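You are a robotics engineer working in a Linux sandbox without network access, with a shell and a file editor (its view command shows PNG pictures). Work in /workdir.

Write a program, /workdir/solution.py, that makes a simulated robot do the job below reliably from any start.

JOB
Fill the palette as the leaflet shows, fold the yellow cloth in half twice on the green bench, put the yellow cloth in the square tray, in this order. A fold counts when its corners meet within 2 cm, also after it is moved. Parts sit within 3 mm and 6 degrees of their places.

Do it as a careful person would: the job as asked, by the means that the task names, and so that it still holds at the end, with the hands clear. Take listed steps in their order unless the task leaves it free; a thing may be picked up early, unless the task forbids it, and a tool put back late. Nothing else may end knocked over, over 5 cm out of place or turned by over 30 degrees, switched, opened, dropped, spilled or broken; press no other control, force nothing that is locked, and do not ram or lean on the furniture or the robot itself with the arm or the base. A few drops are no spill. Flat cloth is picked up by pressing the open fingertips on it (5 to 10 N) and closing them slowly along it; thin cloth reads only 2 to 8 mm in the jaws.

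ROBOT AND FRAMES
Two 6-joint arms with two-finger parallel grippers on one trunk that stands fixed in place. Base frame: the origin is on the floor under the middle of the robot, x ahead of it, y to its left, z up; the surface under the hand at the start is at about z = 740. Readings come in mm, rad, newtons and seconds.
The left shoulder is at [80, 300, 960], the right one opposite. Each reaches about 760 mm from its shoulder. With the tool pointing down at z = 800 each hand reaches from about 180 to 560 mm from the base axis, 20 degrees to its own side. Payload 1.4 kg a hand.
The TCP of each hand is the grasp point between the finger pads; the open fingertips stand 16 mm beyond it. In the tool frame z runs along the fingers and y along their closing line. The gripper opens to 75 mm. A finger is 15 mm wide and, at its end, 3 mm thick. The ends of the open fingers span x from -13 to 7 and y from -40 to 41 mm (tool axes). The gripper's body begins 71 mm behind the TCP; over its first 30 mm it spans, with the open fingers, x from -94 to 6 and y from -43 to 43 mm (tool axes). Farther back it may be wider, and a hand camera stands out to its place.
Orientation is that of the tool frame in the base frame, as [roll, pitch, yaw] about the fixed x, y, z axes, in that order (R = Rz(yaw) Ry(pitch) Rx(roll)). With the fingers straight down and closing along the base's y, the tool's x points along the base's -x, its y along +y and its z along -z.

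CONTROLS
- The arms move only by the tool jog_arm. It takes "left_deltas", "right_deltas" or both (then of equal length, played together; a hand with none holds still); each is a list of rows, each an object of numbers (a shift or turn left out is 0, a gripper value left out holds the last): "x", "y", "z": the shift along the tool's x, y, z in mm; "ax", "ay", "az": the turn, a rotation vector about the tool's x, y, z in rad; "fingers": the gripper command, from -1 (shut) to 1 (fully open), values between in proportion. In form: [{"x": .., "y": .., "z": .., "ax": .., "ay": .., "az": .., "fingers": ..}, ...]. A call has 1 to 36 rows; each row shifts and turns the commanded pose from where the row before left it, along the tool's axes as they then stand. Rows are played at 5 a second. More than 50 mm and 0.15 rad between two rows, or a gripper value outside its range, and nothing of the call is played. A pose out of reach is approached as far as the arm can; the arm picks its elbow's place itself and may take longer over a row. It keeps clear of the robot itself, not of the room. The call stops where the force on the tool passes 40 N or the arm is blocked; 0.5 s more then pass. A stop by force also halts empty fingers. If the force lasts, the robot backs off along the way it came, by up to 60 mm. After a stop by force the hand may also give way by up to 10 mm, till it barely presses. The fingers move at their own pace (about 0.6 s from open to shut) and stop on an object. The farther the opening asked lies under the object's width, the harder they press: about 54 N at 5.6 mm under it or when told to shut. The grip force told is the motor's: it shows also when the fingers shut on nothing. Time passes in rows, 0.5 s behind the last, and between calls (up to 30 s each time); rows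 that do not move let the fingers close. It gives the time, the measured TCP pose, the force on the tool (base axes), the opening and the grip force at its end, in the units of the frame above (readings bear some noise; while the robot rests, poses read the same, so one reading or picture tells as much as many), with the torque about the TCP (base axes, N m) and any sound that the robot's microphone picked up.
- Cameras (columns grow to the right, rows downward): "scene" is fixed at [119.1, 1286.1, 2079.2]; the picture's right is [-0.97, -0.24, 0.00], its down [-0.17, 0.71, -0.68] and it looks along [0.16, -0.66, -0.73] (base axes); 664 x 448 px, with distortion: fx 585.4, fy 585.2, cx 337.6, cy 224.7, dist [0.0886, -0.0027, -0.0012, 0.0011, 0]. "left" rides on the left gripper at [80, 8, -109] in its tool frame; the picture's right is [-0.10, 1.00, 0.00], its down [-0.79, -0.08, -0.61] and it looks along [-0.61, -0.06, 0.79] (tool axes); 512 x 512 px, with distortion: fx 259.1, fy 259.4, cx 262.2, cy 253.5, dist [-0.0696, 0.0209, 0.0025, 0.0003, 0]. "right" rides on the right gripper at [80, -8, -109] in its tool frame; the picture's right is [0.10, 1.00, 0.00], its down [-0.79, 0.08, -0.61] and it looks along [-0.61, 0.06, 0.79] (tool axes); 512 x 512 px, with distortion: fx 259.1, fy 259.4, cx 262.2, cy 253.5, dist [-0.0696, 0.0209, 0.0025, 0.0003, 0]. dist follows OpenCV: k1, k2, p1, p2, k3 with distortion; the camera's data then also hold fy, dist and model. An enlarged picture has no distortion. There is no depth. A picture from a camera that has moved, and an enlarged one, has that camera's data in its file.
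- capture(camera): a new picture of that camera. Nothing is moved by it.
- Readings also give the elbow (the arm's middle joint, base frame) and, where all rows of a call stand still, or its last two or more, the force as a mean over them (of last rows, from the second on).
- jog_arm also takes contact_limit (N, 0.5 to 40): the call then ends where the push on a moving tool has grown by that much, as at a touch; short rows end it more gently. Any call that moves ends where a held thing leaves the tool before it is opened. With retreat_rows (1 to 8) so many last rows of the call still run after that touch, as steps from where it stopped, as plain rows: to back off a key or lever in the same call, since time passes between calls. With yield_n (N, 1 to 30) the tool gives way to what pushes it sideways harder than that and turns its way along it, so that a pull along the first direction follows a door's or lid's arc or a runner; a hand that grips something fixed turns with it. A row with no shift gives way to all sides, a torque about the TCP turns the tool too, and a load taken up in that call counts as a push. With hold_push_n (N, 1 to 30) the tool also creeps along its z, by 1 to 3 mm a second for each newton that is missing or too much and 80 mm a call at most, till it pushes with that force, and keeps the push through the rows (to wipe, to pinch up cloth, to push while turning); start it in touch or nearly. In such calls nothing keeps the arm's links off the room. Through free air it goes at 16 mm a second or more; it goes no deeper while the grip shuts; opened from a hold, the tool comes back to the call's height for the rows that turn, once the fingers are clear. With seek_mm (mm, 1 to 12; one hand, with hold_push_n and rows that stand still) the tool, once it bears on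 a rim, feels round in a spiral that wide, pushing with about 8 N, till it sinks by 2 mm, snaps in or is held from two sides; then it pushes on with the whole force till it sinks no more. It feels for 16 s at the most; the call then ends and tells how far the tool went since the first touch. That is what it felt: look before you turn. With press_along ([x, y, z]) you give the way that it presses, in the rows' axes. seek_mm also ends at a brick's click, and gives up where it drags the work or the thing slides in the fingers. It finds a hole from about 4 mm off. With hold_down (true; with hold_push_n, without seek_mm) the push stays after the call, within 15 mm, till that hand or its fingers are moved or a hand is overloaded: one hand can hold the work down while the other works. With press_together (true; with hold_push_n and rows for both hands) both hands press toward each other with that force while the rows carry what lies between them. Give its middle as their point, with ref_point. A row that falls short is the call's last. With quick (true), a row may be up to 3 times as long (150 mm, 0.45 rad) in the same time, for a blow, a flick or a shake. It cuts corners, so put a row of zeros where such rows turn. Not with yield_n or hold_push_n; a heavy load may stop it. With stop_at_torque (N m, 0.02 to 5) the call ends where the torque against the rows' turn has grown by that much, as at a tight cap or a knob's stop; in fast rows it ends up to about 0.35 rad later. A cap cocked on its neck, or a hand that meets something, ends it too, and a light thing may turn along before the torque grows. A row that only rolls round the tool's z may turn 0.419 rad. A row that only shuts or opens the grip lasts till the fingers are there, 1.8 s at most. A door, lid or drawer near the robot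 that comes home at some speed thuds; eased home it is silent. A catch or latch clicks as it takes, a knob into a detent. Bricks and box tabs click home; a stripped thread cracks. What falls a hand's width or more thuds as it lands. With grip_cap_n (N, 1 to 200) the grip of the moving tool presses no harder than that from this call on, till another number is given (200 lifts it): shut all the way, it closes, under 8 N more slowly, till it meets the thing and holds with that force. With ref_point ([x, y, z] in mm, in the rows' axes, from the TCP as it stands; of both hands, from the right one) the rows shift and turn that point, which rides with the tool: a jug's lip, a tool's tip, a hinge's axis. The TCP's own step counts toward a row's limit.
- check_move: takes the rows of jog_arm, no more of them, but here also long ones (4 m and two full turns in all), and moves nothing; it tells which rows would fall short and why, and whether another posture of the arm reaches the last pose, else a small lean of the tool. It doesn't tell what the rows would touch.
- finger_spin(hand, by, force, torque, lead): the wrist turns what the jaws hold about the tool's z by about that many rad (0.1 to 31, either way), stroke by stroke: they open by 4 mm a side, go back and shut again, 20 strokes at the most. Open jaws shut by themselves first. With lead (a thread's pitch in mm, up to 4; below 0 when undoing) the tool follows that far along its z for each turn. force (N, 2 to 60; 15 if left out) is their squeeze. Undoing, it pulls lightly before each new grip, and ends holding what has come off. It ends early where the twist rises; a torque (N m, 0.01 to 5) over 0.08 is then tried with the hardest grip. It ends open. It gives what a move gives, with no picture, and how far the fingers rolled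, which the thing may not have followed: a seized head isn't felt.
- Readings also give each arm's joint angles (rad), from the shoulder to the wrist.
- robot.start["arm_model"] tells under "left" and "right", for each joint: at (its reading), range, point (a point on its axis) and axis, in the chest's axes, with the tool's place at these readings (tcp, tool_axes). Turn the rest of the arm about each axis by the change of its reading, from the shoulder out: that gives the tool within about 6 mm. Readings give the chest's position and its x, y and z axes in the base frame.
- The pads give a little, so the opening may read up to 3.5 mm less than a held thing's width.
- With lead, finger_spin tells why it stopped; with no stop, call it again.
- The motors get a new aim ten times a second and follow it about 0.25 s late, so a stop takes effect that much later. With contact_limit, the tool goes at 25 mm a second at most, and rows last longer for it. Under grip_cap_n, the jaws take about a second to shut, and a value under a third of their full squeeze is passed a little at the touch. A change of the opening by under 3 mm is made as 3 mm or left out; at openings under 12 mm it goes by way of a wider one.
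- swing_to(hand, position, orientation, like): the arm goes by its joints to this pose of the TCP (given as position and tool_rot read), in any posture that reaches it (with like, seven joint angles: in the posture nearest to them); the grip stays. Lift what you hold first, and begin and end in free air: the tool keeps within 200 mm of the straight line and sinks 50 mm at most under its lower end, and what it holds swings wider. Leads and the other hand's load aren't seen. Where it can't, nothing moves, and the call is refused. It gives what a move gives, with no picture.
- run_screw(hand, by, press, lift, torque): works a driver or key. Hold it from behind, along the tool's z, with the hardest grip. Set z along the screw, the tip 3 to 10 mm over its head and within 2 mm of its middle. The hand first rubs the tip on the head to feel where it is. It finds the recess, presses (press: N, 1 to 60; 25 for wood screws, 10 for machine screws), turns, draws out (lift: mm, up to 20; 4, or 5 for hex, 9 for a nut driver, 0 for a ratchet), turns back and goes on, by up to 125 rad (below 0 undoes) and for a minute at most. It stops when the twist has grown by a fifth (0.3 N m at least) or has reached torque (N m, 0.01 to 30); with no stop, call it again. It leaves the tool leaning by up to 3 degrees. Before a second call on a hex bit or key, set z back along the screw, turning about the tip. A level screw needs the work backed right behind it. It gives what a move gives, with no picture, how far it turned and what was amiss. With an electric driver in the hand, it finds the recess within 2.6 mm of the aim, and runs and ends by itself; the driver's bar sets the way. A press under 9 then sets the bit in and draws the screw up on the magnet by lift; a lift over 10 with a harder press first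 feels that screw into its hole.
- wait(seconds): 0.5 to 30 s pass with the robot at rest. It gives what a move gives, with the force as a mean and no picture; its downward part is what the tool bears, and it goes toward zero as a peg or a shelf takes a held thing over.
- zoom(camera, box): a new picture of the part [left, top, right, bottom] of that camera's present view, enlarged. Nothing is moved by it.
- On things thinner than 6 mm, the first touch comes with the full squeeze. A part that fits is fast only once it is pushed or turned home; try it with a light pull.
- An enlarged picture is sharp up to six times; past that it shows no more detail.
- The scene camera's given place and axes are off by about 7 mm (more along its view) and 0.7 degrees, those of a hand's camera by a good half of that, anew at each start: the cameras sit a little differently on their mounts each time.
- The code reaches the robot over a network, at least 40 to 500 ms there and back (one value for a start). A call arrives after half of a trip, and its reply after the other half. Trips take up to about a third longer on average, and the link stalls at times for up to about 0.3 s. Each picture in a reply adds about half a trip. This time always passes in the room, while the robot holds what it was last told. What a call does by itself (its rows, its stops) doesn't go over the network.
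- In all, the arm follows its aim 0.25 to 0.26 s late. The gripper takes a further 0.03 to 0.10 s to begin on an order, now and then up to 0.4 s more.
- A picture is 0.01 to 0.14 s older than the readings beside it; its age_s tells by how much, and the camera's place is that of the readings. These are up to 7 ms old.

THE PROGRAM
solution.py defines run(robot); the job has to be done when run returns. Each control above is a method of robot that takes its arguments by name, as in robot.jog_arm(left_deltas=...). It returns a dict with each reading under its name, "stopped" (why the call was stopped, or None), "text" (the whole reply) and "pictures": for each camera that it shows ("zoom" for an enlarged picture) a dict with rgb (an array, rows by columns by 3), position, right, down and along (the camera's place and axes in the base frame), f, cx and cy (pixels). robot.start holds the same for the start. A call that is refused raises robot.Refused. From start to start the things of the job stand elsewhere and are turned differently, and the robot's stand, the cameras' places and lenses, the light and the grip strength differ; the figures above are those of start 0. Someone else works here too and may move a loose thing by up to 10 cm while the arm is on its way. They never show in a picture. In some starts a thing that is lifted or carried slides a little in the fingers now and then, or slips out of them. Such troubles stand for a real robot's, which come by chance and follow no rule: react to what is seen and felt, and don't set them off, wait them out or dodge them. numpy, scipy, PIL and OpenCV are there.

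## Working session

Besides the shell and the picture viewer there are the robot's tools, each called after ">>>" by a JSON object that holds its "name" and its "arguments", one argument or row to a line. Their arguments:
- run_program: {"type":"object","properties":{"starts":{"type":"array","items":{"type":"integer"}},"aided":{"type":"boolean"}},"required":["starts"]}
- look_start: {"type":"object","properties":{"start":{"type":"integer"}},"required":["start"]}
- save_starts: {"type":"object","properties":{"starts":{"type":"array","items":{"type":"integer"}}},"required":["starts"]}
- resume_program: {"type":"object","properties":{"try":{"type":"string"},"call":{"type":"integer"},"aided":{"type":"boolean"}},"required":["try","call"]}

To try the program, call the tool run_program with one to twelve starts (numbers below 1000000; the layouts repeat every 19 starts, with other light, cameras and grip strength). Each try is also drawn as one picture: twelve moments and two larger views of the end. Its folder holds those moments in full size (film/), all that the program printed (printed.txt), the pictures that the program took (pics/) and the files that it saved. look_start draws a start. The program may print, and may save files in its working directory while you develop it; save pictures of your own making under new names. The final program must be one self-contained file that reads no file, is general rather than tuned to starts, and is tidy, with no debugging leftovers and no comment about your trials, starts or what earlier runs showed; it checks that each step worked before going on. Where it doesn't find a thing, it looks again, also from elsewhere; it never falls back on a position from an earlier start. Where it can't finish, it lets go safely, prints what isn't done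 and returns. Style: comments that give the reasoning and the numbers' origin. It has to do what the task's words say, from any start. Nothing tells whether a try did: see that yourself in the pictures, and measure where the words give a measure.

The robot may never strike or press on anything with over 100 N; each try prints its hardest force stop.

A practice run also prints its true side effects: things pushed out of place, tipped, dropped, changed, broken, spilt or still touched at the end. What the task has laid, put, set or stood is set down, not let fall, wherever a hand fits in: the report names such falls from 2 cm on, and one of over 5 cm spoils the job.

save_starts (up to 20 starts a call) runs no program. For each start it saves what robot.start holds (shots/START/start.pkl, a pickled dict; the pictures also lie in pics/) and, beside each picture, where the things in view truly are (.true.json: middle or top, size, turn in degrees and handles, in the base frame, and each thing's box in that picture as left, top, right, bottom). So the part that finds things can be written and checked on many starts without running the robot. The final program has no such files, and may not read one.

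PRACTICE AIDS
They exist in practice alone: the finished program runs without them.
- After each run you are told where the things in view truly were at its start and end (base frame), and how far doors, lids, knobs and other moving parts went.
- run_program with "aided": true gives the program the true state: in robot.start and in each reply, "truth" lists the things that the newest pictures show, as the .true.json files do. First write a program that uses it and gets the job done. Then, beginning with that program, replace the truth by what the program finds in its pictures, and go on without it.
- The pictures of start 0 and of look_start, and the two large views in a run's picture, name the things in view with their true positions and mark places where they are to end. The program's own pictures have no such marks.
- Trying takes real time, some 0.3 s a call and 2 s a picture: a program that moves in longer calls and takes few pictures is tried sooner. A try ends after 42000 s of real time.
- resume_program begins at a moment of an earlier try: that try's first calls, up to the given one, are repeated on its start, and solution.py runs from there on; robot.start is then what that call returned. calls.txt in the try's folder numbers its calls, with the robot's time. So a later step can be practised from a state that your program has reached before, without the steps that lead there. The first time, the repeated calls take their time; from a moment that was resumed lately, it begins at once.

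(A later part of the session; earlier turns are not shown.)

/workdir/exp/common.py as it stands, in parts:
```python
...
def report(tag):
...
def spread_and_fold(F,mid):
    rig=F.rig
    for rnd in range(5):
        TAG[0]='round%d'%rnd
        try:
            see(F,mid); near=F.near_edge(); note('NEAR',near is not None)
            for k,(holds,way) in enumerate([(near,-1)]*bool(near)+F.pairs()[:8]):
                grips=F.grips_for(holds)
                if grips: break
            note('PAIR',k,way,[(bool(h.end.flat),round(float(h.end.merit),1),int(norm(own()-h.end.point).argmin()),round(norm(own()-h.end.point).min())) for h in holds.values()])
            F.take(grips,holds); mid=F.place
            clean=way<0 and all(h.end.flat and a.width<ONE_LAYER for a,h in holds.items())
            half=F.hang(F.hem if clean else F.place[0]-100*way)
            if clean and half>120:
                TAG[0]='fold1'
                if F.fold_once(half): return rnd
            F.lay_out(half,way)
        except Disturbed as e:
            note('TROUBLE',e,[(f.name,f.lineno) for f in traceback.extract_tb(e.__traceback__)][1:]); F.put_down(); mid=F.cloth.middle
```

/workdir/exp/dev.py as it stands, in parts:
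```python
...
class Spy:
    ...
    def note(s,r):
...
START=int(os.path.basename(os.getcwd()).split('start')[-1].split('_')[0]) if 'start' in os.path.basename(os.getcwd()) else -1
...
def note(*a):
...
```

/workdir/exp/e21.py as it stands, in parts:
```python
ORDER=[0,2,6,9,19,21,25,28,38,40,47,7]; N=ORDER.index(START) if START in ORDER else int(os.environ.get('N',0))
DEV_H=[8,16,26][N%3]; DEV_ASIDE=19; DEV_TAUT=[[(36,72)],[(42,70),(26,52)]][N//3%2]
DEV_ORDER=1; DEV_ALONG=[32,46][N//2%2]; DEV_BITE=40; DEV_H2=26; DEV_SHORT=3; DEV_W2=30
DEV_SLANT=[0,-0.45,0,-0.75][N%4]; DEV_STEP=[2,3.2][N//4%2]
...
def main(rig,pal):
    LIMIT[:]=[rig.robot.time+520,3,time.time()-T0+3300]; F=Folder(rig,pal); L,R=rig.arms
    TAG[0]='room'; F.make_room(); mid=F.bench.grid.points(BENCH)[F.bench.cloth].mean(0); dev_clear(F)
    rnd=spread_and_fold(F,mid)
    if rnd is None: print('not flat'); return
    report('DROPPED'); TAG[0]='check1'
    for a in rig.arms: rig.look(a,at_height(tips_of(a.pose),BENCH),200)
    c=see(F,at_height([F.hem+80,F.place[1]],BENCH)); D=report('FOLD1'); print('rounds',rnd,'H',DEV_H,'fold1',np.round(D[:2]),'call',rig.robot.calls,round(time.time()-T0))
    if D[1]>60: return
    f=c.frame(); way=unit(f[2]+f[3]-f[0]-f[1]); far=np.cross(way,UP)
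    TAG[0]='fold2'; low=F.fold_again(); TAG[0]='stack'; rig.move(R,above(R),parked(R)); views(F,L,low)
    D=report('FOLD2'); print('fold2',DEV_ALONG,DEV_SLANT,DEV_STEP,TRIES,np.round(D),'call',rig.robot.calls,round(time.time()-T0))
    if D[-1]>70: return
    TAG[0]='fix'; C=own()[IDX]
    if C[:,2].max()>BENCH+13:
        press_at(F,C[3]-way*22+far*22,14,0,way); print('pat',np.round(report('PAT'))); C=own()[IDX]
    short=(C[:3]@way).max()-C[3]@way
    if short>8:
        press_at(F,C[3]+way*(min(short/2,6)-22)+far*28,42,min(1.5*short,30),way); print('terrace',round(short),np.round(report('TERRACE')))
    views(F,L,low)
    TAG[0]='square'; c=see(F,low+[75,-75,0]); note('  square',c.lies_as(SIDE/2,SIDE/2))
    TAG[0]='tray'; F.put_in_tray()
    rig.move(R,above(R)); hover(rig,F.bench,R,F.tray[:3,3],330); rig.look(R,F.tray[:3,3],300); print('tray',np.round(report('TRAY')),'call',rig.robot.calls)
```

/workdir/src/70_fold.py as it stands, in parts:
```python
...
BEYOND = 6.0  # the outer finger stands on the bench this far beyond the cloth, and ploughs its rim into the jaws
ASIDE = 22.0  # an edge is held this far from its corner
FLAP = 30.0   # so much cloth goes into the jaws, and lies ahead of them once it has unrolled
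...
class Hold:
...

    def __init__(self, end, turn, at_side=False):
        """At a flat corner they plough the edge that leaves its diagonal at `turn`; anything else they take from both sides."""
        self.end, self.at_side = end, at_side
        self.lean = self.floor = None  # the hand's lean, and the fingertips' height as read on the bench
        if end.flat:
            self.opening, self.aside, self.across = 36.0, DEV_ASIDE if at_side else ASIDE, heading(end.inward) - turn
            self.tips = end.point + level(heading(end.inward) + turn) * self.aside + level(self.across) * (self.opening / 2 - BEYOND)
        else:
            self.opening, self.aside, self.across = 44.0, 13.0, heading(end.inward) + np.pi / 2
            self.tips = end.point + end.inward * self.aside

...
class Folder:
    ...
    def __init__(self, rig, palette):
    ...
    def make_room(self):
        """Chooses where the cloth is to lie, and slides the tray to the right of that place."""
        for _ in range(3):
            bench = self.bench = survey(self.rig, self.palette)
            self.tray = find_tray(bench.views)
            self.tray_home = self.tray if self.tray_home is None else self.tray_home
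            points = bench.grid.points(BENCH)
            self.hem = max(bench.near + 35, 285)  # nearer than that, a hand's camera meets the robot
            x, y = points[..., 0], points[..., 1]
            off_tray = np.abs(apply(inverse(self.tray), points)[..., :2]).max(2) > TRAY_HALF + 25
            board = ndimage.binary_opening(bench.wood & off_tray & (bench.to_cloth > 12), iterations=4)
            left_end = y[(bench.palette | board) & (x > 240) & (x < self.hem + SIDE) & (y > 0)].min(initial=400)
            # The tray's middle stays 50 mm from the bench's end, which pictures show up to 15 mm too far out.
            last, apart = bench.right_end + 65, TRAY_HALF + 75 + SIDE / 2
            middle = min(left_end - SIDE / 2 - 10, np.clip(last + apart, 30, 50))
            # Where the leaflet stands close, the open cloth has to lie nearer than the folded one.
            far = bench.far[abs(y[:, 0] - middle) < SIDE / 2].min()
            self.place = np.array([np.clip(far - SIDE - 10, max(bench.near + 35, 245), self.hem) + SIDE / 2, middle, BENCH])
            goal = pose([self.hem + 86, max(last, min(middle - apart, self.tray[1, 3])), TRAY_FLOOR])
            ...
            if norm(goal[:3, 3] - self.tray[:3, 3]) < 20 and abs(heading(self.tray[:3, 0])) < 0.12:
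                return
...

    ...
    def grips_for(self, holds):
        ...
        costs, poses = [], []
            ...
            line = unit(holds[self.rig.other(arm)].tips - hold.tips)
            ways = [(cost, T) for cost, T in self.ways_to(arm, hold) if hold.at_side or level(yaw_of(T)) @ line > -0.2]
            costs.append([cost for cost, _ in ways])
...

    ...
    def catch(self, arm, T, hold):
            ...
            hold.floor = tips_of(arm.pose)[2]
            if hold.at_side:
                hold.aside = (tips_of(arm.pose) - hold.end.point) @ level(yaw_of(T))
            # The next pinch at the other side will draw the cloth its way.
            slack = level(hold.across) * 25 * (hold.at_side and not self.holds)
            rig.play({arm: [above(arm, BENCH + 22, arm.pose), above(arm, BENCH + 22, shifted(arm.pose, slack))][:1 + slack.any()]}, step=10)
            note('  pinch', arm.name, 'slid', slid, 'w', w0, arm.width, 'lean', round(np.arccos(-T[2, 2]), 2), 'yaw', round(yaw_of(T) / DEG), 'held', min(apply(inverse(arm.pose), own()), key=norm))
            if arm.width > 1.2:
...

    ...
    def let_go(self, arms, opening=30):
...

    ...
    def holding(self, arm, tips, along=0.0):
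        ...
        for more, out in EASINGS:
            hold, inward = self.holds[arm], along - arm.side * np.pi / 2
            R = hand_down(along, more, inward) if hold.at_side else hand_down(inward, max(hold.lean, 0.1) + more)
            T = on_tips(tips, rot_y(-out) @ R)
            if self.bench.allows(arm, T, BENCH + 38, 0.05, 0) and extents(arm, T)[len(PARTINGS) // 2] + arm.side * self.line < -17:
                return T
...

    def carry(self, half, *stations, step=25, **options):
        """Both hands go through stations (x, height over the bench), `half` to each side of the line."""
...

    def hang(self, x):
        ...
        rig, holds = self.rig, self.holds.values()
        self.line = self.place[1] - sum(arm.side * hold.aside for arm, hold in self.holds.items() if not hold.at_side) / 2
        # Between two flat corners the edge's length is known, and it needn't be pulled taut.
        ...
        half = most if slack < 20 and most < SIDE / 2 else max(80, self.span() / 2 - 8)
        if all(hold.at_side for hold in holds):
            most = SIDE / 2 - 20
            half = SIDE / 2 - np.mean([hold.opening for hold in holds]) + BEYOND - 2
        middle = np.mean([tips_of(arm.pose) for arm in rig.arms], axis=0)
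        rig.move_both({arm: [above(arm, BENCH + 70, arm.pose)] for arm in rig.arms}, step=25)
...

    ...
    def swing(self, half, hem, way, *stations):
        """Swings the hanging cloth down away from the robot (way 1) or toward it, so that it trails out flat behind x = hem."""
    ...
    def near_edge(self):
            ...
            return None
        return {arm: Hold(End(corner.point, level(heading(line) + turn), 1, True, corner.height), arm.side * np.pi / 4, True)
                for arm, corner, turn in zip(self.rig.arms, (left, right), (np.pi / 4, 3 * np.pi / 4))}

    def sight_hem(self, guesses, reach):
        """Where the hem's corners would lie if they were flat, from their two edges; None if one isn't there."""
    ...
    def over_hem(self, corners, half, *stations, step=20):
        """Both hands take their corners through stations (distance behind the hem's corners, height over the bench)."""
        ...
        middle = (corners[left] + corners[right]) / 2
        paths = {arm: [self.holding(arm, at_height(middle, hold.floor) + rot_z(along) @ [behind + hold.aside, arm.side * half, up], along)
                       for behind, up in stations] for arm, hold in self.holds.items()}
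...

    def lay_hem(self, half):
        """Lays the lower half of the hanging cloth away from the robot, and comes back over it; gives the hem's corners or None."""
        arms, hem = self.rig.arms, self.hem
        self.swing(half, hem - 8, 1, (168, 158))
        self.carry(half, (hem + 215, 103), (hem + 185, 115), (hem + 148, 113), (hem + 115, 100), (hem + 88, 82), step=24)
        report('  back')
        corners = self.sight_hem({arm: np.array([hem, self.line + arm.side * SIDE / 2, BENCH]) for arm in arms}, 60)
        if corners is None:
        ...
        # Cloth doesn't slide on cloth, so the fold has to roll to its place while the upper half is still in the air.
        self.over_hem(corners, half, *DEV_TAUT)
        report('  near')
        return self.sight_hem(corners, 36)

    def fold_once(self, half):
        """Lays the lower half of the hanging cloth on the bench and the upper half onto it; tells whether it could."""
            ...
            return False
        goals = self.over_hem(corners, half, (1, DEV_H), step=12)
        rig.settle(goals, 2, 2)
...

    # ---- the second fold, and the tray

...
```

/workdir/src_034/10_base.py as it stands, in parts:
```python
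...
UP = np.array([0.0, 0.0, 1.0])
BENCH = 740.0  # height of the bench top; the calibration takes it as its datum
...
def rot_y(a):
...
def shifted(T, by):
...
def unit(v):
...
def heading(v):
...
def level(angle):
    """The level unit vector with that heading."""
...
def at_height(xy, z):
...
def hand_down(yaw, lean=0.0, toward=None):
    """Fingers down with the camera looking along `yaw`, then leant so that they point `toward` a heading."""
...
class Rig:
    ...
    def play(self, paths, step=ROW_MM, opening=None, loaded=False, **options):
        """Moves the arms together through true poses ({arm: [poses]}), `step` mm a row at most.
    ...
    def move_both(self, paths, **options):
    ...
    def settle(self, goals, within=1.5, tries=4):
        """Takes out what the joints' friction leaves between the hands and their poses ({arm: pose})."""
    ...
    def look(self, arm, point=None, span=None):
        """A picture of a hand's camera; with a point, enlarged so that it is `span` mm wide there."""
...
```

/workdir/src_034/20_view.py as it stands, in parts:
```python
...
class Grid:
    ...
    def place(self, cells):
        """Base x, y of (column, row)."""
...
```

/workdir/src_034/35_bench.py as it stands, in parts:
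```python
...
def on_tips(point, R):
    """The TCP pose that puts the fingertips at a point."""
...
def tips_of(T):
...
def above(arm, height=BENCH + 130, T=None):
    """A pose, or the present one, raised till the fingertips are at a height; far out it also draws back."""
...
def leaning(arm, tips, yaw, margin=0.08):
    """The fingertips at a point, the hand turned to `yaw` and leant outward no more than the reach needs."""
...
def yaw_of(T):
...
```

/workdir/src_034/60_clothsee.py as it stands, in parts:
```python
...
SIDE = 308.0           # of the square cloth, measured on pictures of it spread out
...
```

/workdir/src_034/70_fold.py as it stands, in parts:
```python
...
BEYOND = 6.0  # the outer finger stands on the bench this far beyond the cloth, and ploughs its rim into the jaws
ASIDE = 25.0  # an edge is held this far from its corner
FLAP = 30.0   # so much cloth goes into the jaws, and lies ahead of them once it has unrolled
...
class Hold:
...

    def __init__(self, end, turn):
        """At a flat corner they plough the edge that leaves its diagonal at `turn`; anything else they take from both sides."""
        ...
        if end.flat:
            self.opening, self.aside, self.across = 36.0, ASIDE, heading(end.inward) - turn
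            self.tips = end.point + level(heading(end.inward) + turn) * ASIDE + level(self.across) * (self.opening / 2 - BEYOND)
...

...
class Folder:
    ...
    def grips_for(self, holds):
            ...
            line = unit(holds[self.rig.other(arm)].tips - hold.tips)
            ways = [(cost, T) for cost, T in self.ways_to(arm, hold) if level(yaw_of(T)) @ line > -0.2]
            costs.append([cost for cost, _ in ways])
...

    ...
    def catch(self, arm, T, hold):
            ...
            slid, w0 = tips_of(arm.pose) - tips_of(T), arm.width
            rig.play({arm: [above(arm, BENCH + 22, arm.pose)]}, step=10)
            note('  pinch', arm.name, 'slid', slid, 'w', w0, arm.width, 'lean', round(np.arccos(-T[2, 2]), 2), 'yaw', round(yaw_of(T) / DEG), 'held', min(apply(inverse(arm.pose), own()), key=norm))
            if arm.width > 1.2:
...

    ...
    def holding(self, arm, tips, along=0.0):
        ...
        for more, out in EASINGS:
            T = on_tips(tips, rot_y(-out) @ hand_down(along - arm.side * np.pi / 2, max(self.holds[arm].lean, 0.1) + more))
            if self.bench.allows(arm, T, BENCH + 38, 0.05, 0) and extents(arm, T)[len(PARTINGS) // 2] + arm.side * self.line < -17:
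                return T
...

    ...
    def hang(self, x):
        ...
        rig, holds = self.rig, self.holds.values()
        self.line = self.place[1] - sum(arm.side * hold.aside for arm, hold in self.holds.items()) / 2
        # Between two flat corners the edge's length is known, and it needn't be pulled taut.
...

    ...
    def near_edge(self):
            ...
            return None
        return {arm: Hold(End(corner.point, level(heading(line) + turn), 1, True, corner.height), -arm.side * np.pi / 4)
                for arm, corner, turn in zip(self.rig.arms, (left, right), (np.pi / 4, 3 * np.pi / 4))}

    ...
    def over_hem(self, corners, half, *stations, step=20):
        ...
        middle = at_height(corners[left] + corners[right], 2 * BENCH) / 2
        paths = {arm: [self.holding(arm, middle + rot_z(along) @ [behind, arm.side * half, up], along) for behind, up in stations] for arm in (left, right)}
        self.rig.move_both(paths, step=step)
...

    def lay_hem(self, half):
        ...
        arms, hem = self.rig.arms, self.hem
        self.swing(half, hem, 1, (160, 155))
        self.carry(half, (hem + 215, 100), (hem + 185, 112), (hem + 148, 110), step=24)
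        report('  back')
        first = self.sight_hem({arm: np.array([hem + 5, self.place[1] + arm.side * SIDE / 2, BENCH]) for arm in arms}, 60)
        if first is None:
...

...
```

```bash
cd /workdir; cp -r src src_035; python3 - <<'E'
p='src/70_fold.py'; s=open(p).read()
def rep(a,b):
    global s
    assert s.count(a)==1,(s.count(a),a); s=s.replace(a,b)
rep("ASIDE = 22.0","ASIDE = 25.0")
rep("def __init__(self, end, turn, at_side=False):","def __init__(self, end, turn):")
rep("self.end, self.at_side = end, at_side","self.end = end")
rep("36.0, DEV_ASIDE if at_side else ASIDE, heading","36.0, ASIDE, heading")
rep("if hold.at_side or level(yaw_of(T))","if level(yaw_of(T))")
rep("""            if hold.at_side:
                hold.aside = (tips_of(arm.pose) - hold.end.point) @ level(yaw_of(T))
            # The next pinch at the other side will draw the cloth its way.
            slack = level(hold.across) * 25 * (hold.at_side and not self.holds)
            rig.play({arm: [above(arm, BENCH + 22, arm.pose), above(arm, BENCH + 22, shifted(arm.pose, slack))][:1 + slack.any()]}, step=10)
""","""            rig.play({arm: [above(arm, BENCH + 22, arm.pose)]}, step=10)
""")
rep("""            hold, inward = self.holds[arm], along - arm.side * np.pi / 2
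            R = hand_down(along, more, inward) if hold.at_side else hand_down(inward, max(hold.lean, 0.1) + more)
            T = on_tips(tips, rot_y(-out) @ R)
""","""            T = on_tips(tips, rot_y(-out) @ hand_down(along - arm.side * np.pi / 2, max(self.holds[arm].lean, 0.1) + more))
""")
rep(" for arm, hold in self.holds.items() if not hold.at_side) / 2"," for arm, hold in self.holds.items()) / 2")
rep("""        if all(hold.at_side for hold in holds):
            most = SIDE / 2 - 20
            half = SIDE / 2 - np.mean([hold.opening for hold in holds]) + BEYOND - 2
""","")
rep("corner.height), arm.side * np.pi / 4, True)","corner.height), -arm.side * np.pi / 4)")
rep("[behind + hold.aside, arm.side * half, up]","[behind, arm.side * half, up]")
a=s.index("        self.swing(half, hem - 8, 1, (168, 158))"); b=s.index("        report('  back')")
s=s[:a]+"""        self.swing(half, hem, 1, (160, 155))
        self.carry(half, (hem + 215, 100), (hem + 185, 112), (hem + 148, 110), step=24)
"""+s[b:]
rep("np.array([hem, self.line + arm.side * SIDE / 2, BENCH]) for arm in arms}, 60)","np.array([hem + 5, self.place[1] + arm.side * SIDE / 2, BENCH]) for arm in arms}, 60)")
rep("""        self.over_hem(corners, half, *DEV_TAUT)
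        report('  near')
        return self.sight_hem(corners, 36)
""","""        self.over_hem(corners, half, (95, 98), (57, 74))
        report('  near')
        return self.sight_hem(corners, 36) or corners
""")
rep("for _ in range(3):\n            corners = self.lay_hem(half)","for _ in range(2):\n            corners = self.lay_hem(half)")
a=s.index("        goals = self.over_hem(corners, half, (1, DEV_H), step=12)"); b=s.index("    # ---- the second fold, and the tray")
s=s[:a]+'''        rig.settle(self.over_hem(corners, half, (FLAP + 6, 44), (DEV_FLAP, DEV_H), step=14), 2, 2)
        tips = [at_height(tips_of(arm.pose), hold.floor) for arm, hold in self.holds.items()]
        report('  over'); note('   tips', [tips_of(arm.pose) for arm in rig.arms], 'corners', list(corners.values()), 'floor', [round(self.holds[a].floor) for a in rig.arms]); [rig.look(arm, corners[arm] + [20, 0, 0], 170) for arm in rig.arms]
        self.let_go(rig.arms)
        report('DROPPED'); [rig.look(arm, corners[arm] + [20, 0, 0], 170) for arm in rig.arms]
        # The rim sticks where it lands, and leaves a ridge; pressed at four places, that gives way toward the rim.
        across, middle = unit(corners[rig.left] - corners[rig.right]), np.mean(tips, axis=0)
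        pats = {arm: leaning(arm, at_height(middle, hold.floor) + across * arm.side * DEV_PAT - np.cross(across, UP) * DEV_NEARER, heading(across) - np.pi / 2) for arm, hold in self.holds.items()}
        rig.move_both({arm: [shifted(T, UP * up) for up in (55, 28)] for arm, T in pats.items()}, opening=70)
        rig.play({arm: [shifted(T, -UP * 3)] for arm, T in pats.items()}, step=10, loaded=True)
        report('  patting'); note('   tips', [tips_of(arm.pose) for arm in rig.arms], [arm.force for arm in rig.arms])
        rig.play({arm: [shifted(T, UP * 55)] for arm, T in pats.items()}, step=20)
        return True

'''+s[b:]
open(p,'w').write(s)
s=open('exp/e21.py').read()
a=s.index('DEV_ORDER=1')
s='''ORDER=[0,2,6,9,19,26,25,28,38,44,47,7]; N=ORDER.index(START) if START in ORDER else int(os.environ.get('N',0))
DEV_H=[10,15][N%2]; DEV_FLAP=30; DEV_PAT=100; DEV_NEARER=[0,-5,4][N%3]
'''+s[a:]
rep("    report('DROPPED'); TAG[0]='check1'","    TAG[0]='check1'")
rep("print('rounds',rnd,'H',DEV_H,","print('rounds',rnd,'H',DEV_H,DEV_NEARER,")
open('exp/e22.py','w').write(s)
s=open('exp/common.py').read()
rep("for rnd in range(5):","for rnd in range(3):")
rep("if F.fold_once(half): return rnd","if F.fold_once(half): return rnd\n                return")
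open('exp/common.py','w').write(s)
E
./mk.sh exp/common.py exp/e22.py; cat exp/t5.py; time python3 exp/t5.py 034:9 2>&1 | tail -30
```

```text
names ok
"kinematic dry run of plan v4 with hand-to-hand clearance: t5.py RUN:START[:y[:turn]] ..."
import sys,os,re; sys.path.insert(0,'/workdir/exp'); from fake import *
from scipy.spatial import cKDTree
import itertools
def surf(P,n=7):
    P=np.array(P,float); out=[]
    from scipy.spatial import ConvexHull
    for t in ConvexHull(P).simplices:
        a,b,c=P[t]; m=int(max(np.linalg.norm(a-b),np.linalg.norm(a-c),np.linalg.norm(c-b))/n)+2
        out+=[a+(b-a)*i/m+(c-a)*j/m for i in range(m+1) for j in range(m+1-i)]
    return np.unique(np.round(np.array(out)/4)*4,axis=0)
box=lambda x,y,z:list(itertools.product(x,y,z))
for arg in sys.argv[1:]:
    run_,n,*rest=arg.split(':'); n=int(n)
    os.makedirs(f'/tmp/f/099_start{n}',exist_ok=True); os.chdir(f'/tmp/f/099_start{n}'); os.system('rm -f *')
    G={}; exec(compile(open('/workdir/solution.py').read(),'solution.py','exec'),G); globals().update({k:v for k,v in G.items() if k not in('G','n')})
    fk=Fake(n,G); rig,pal=setup(fk); fk.rig=rig; LIMIT[:]=[1e5,100,1e5]; Lf,R=rig.arms
    BODY=np.vstack([surf(box((-94,10),(-43,43),(-68,-101))),surf(box((-95,10),(-52,52),(-101,-170))),surf(box((10,100),(-30,30),(-92,-135))),surf(box((-95,5),(-45,45),(-170,-280)))]); FP=np.vstack([surf(f) for f in FINGER])
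    worst={}
    def watch():
        P=[apply(a.true_of(fk.T[a.name]),np.vstack([BODY]+[(FP+[0,fk.w[a.name]/2,0])*[1,s,1] for s in (-1,1)])) for a in rig.arms]
        w=norm(apply(fk.T['left'],-WRIST_TO_TCP)-apply(fk.T['right'],-WRIST_TO_TCP))
        d=cKDTree(P[0]).query(P[1],distance_upper_bound=99)[0].min() if w<400 else 99
        if d<int(os.environ.get('SHOW',0)):
            dd,ii=cKDTree(P[0]).query(P[1]); j=dd.argmin(); print('     ',rig.robot.calls,round(d),[(tips_of(a.true_of(fk.T[a.name])).round(),apply(inverse(a.true_of(fk.T[a.name])),p).round()) for a,p in zip(rig.arms,(P[0][ii[j]],P[1][j]))])
        for k,v in (('gap',d),('wrist',w),('x',min(p[p[:,2]<850,0].min(initial=999) for p in P))):
            if v<worst.get(k,(1e9,))[0]: worst[k]=(round(min(v,999)),rig.robot.calls)
    fk.watch=watch
    L=pickle.load(open(f'/workdir/runs/{run_}_start{n}/log.pkl','rb'))
    def mk(l):
        a=getattr(rig,l['cam']); r,w=a.read,a.width; a.read=l['read']; a.width=l['width']; v=View(l['pic'],a); a.read,a.width=r,w; return v
    txt=open(f'/workdir/runs/{run_}_start{n}/notes.txt').read(); ns=list(map(int,re.findall(r' log (\d+) t',txt))); TRUTH.update(L[ns[0]-1]['truth'])
    F=Folder(rig,pal); B=Bench([mk(l) for l in L[:6]],pal)
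    def attempt(name,f):
        t=fk.t; worst.clear()
        try: f(); print('  ',name,'ok',round(fk.t-t),worst)
        except Exception as e:
            print('  ',name,repr(e),[(x.name,x.lineno) for x in traceback.extract_tb(e.__traceback__)][2:])
    G['survey']=lambda *a:B; st=G['slide_tray']
    def st2(r,b,t,g): fk.shut=6; st(r,b,t,g); fk.shut=2; G['find_tray']=lambda v:g
    G['slide_tray']=st2
    attempt('room',F.make_room); print(n,F.place,F.tray_home[:3,3],F.tray[:3,3],round(F.bench.near),round(B.right_end),B.far[np.searchsorted(B.grid.low[1]+np.arange(len(B.far))*3,[-450,-350,-250,-100,0,100])])
    if rest: F.place[1]=float(rest[0])
    turn=float(rest[1]) if len(rest)>1 else 0
    F.cloth=Cloth([mk(l) for l in L[ns[0]-4:ns[0]]])
    def true(C): TRUTH['yellow cloth']=dict(TRUTH['yellow cloth'],own_corners=np.array(C).tolist())
    sq=lambda m,hx,hy,a=0:np.array([m+rot_z(a)@[x*hx,y*hy,0] for x,y in ((-1,-1),(1,-1),(1,1),(-1,1))])
    G['outermost']=lambda v,p,*a:p
    if not rest:
        attempt('clear',lambda:dev_clear(F))
        fk.poly=np.array([at_height(p,740) for p in F.cloth.grid.place(max(cv2.findContours(F.cloth.mask.astype('u1'),0,2)[0],key=len)[:,0])])
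        holds,way=F.pairs()[0]; g=F.grips_for(holds)
        Hold.moved_by=lambda s,v:np.zeros(3)
        attempt('take',lambda:F.take(g,holds)); attempt('lay',lambda:F.lay_out(F.hang(330),1)); attempt('lay-',lambda:F.lay_out(130,-1))
        fk.poly=sq(F.place-[15,0,0],152,152,.1); true(fk.poly[[3,0,1,2]]+[[0,0,0],[0,0,0],[0,0,9],[0,0,9]])
        def f1():
            F.cloth=see_cloth(rig,F.place); F.cloth.corner_near=lambda p,w:TrueCorner(p,F.place); h=F.near_edge(); F.take(F.grips_for(h),h); print(F.fold_once(F.hang(F.hem)))
        attempt('fold1',f1); os.system('grep -h -e pinch -e half -e tips notes.txt | cut -c1-150')
    fk.poly=sq(at_height([F.hem+77+float(os.environ.get('DX',0)),F.place[1]],740),78,154,turn); true(fk.poly[[3,0,0,3]]); fk.shut=4; IDX[:]=[0,1,2,3]
    os.system('rm -f notes.txt')
    attempt('fold2',lambda:(see(F,F.place-[70,0,0]),F.fold_again()))
    fk.poly=sq(at_height([F.hem+77,F.place[1]+77],740),78,78,turn); fk.shut=8; true(fk.poly[[3,3,3,3]])
    os.system('grep -h PLOUGH notes.txt | cut -c1-70')
    if not rest: attempt('pat',lambda:(rig.move(R,above(R),parked(R)),views(F,Lf,stack()),press_at(F,stack(),42,20,np.array([0,1.,0]))))
    attempt('tray',lambda:(see(F,F.place+[-70,70,0]),F.put_in_tray()))
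    attempt('home',lambda:st(rig,B,F.tray,F.tray_home))
  pinch right slid [-0. -0. -2.] w 2 2 lean 0.63 yaw 77 held [24.4 -8.  25. ]
  pinch left slid [ 0.  0. -2.] w 2 2 lean 0.35 yaw -74 held [30.2  6.9 25.5]
  half 154 154
  pinch left slid [-0.  0. -2.] w 2 2 lean 0.14 yaw -84 held [ 27.6 -11.5  34.5]
  pinch right slid [ 0. -0. -2.] w 2 2 lean 0.0 yaw 96 held [25.7 10.7 38. ]
  half 131 131
   tips [array([320., 161., 753.]), array([ 320., -101.,  753.])] corners [array([290., 184., 740.]), array([ 290., -124.,  740.])] floor [738, 738]
   tips [array([320. , 129.9, 735. ]), array([320., -70., 735.])] [array([0, 0, 0]), array([0, 0, 0])]
  PLOUGH 40 slid [1.4 1.4 1.7] w 4 lean 0.15 -0.75 [[0, 0, 0], [0, 0, 
  PLOUGH 38 slid [ 0.3 20.9 -0.9] w 4 lean 0.3 0.0 [[0, 0, 0], [0, 0, 
   room ok 11 {'wrist': (353, 1), 'x': (357, 1), 'gap': (99, 1)}
9 [439.  30. 740.] [ 394. -240.  745.] [ 371. -309.  745.] 241 -402 [451. 862. 862. 862. 862. 862.]
   clear ok 1 {}
   take ok 28 {'gap': (44, 20), 'wrist': (240, 21), 'x': (398, 14)}
   lay ok 19 {'gap': (44, 26), 'wrist': (240, 26), 'x': (400, 25)}
   lay- ok 9 {'wrist': (355, 44), 'x': (238, 43)}
True
   fold1 ok 65 {'wrist': (194, 94), 'x': (220, 62), 'gap': (25, 94)}
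   fold2 ok 63 {'gap': (5, 128), 'wrist': (204, 97), 'x': (218, 119)}
   pat ok 26 {'wrist': (387, 148), 'x': (221, 152), 'gap': (99, 148)}
   tray ok 36 {'gap': (99, 162), 'wrist': (322, 168), 'x': (263, 179)}
   home ok 10 {'gap': (99, 187), 'wrist': (926, 192), 'x': (340, 190)}
real	0m12.933s
user	0m11.730s
sys	0m1.119s
```

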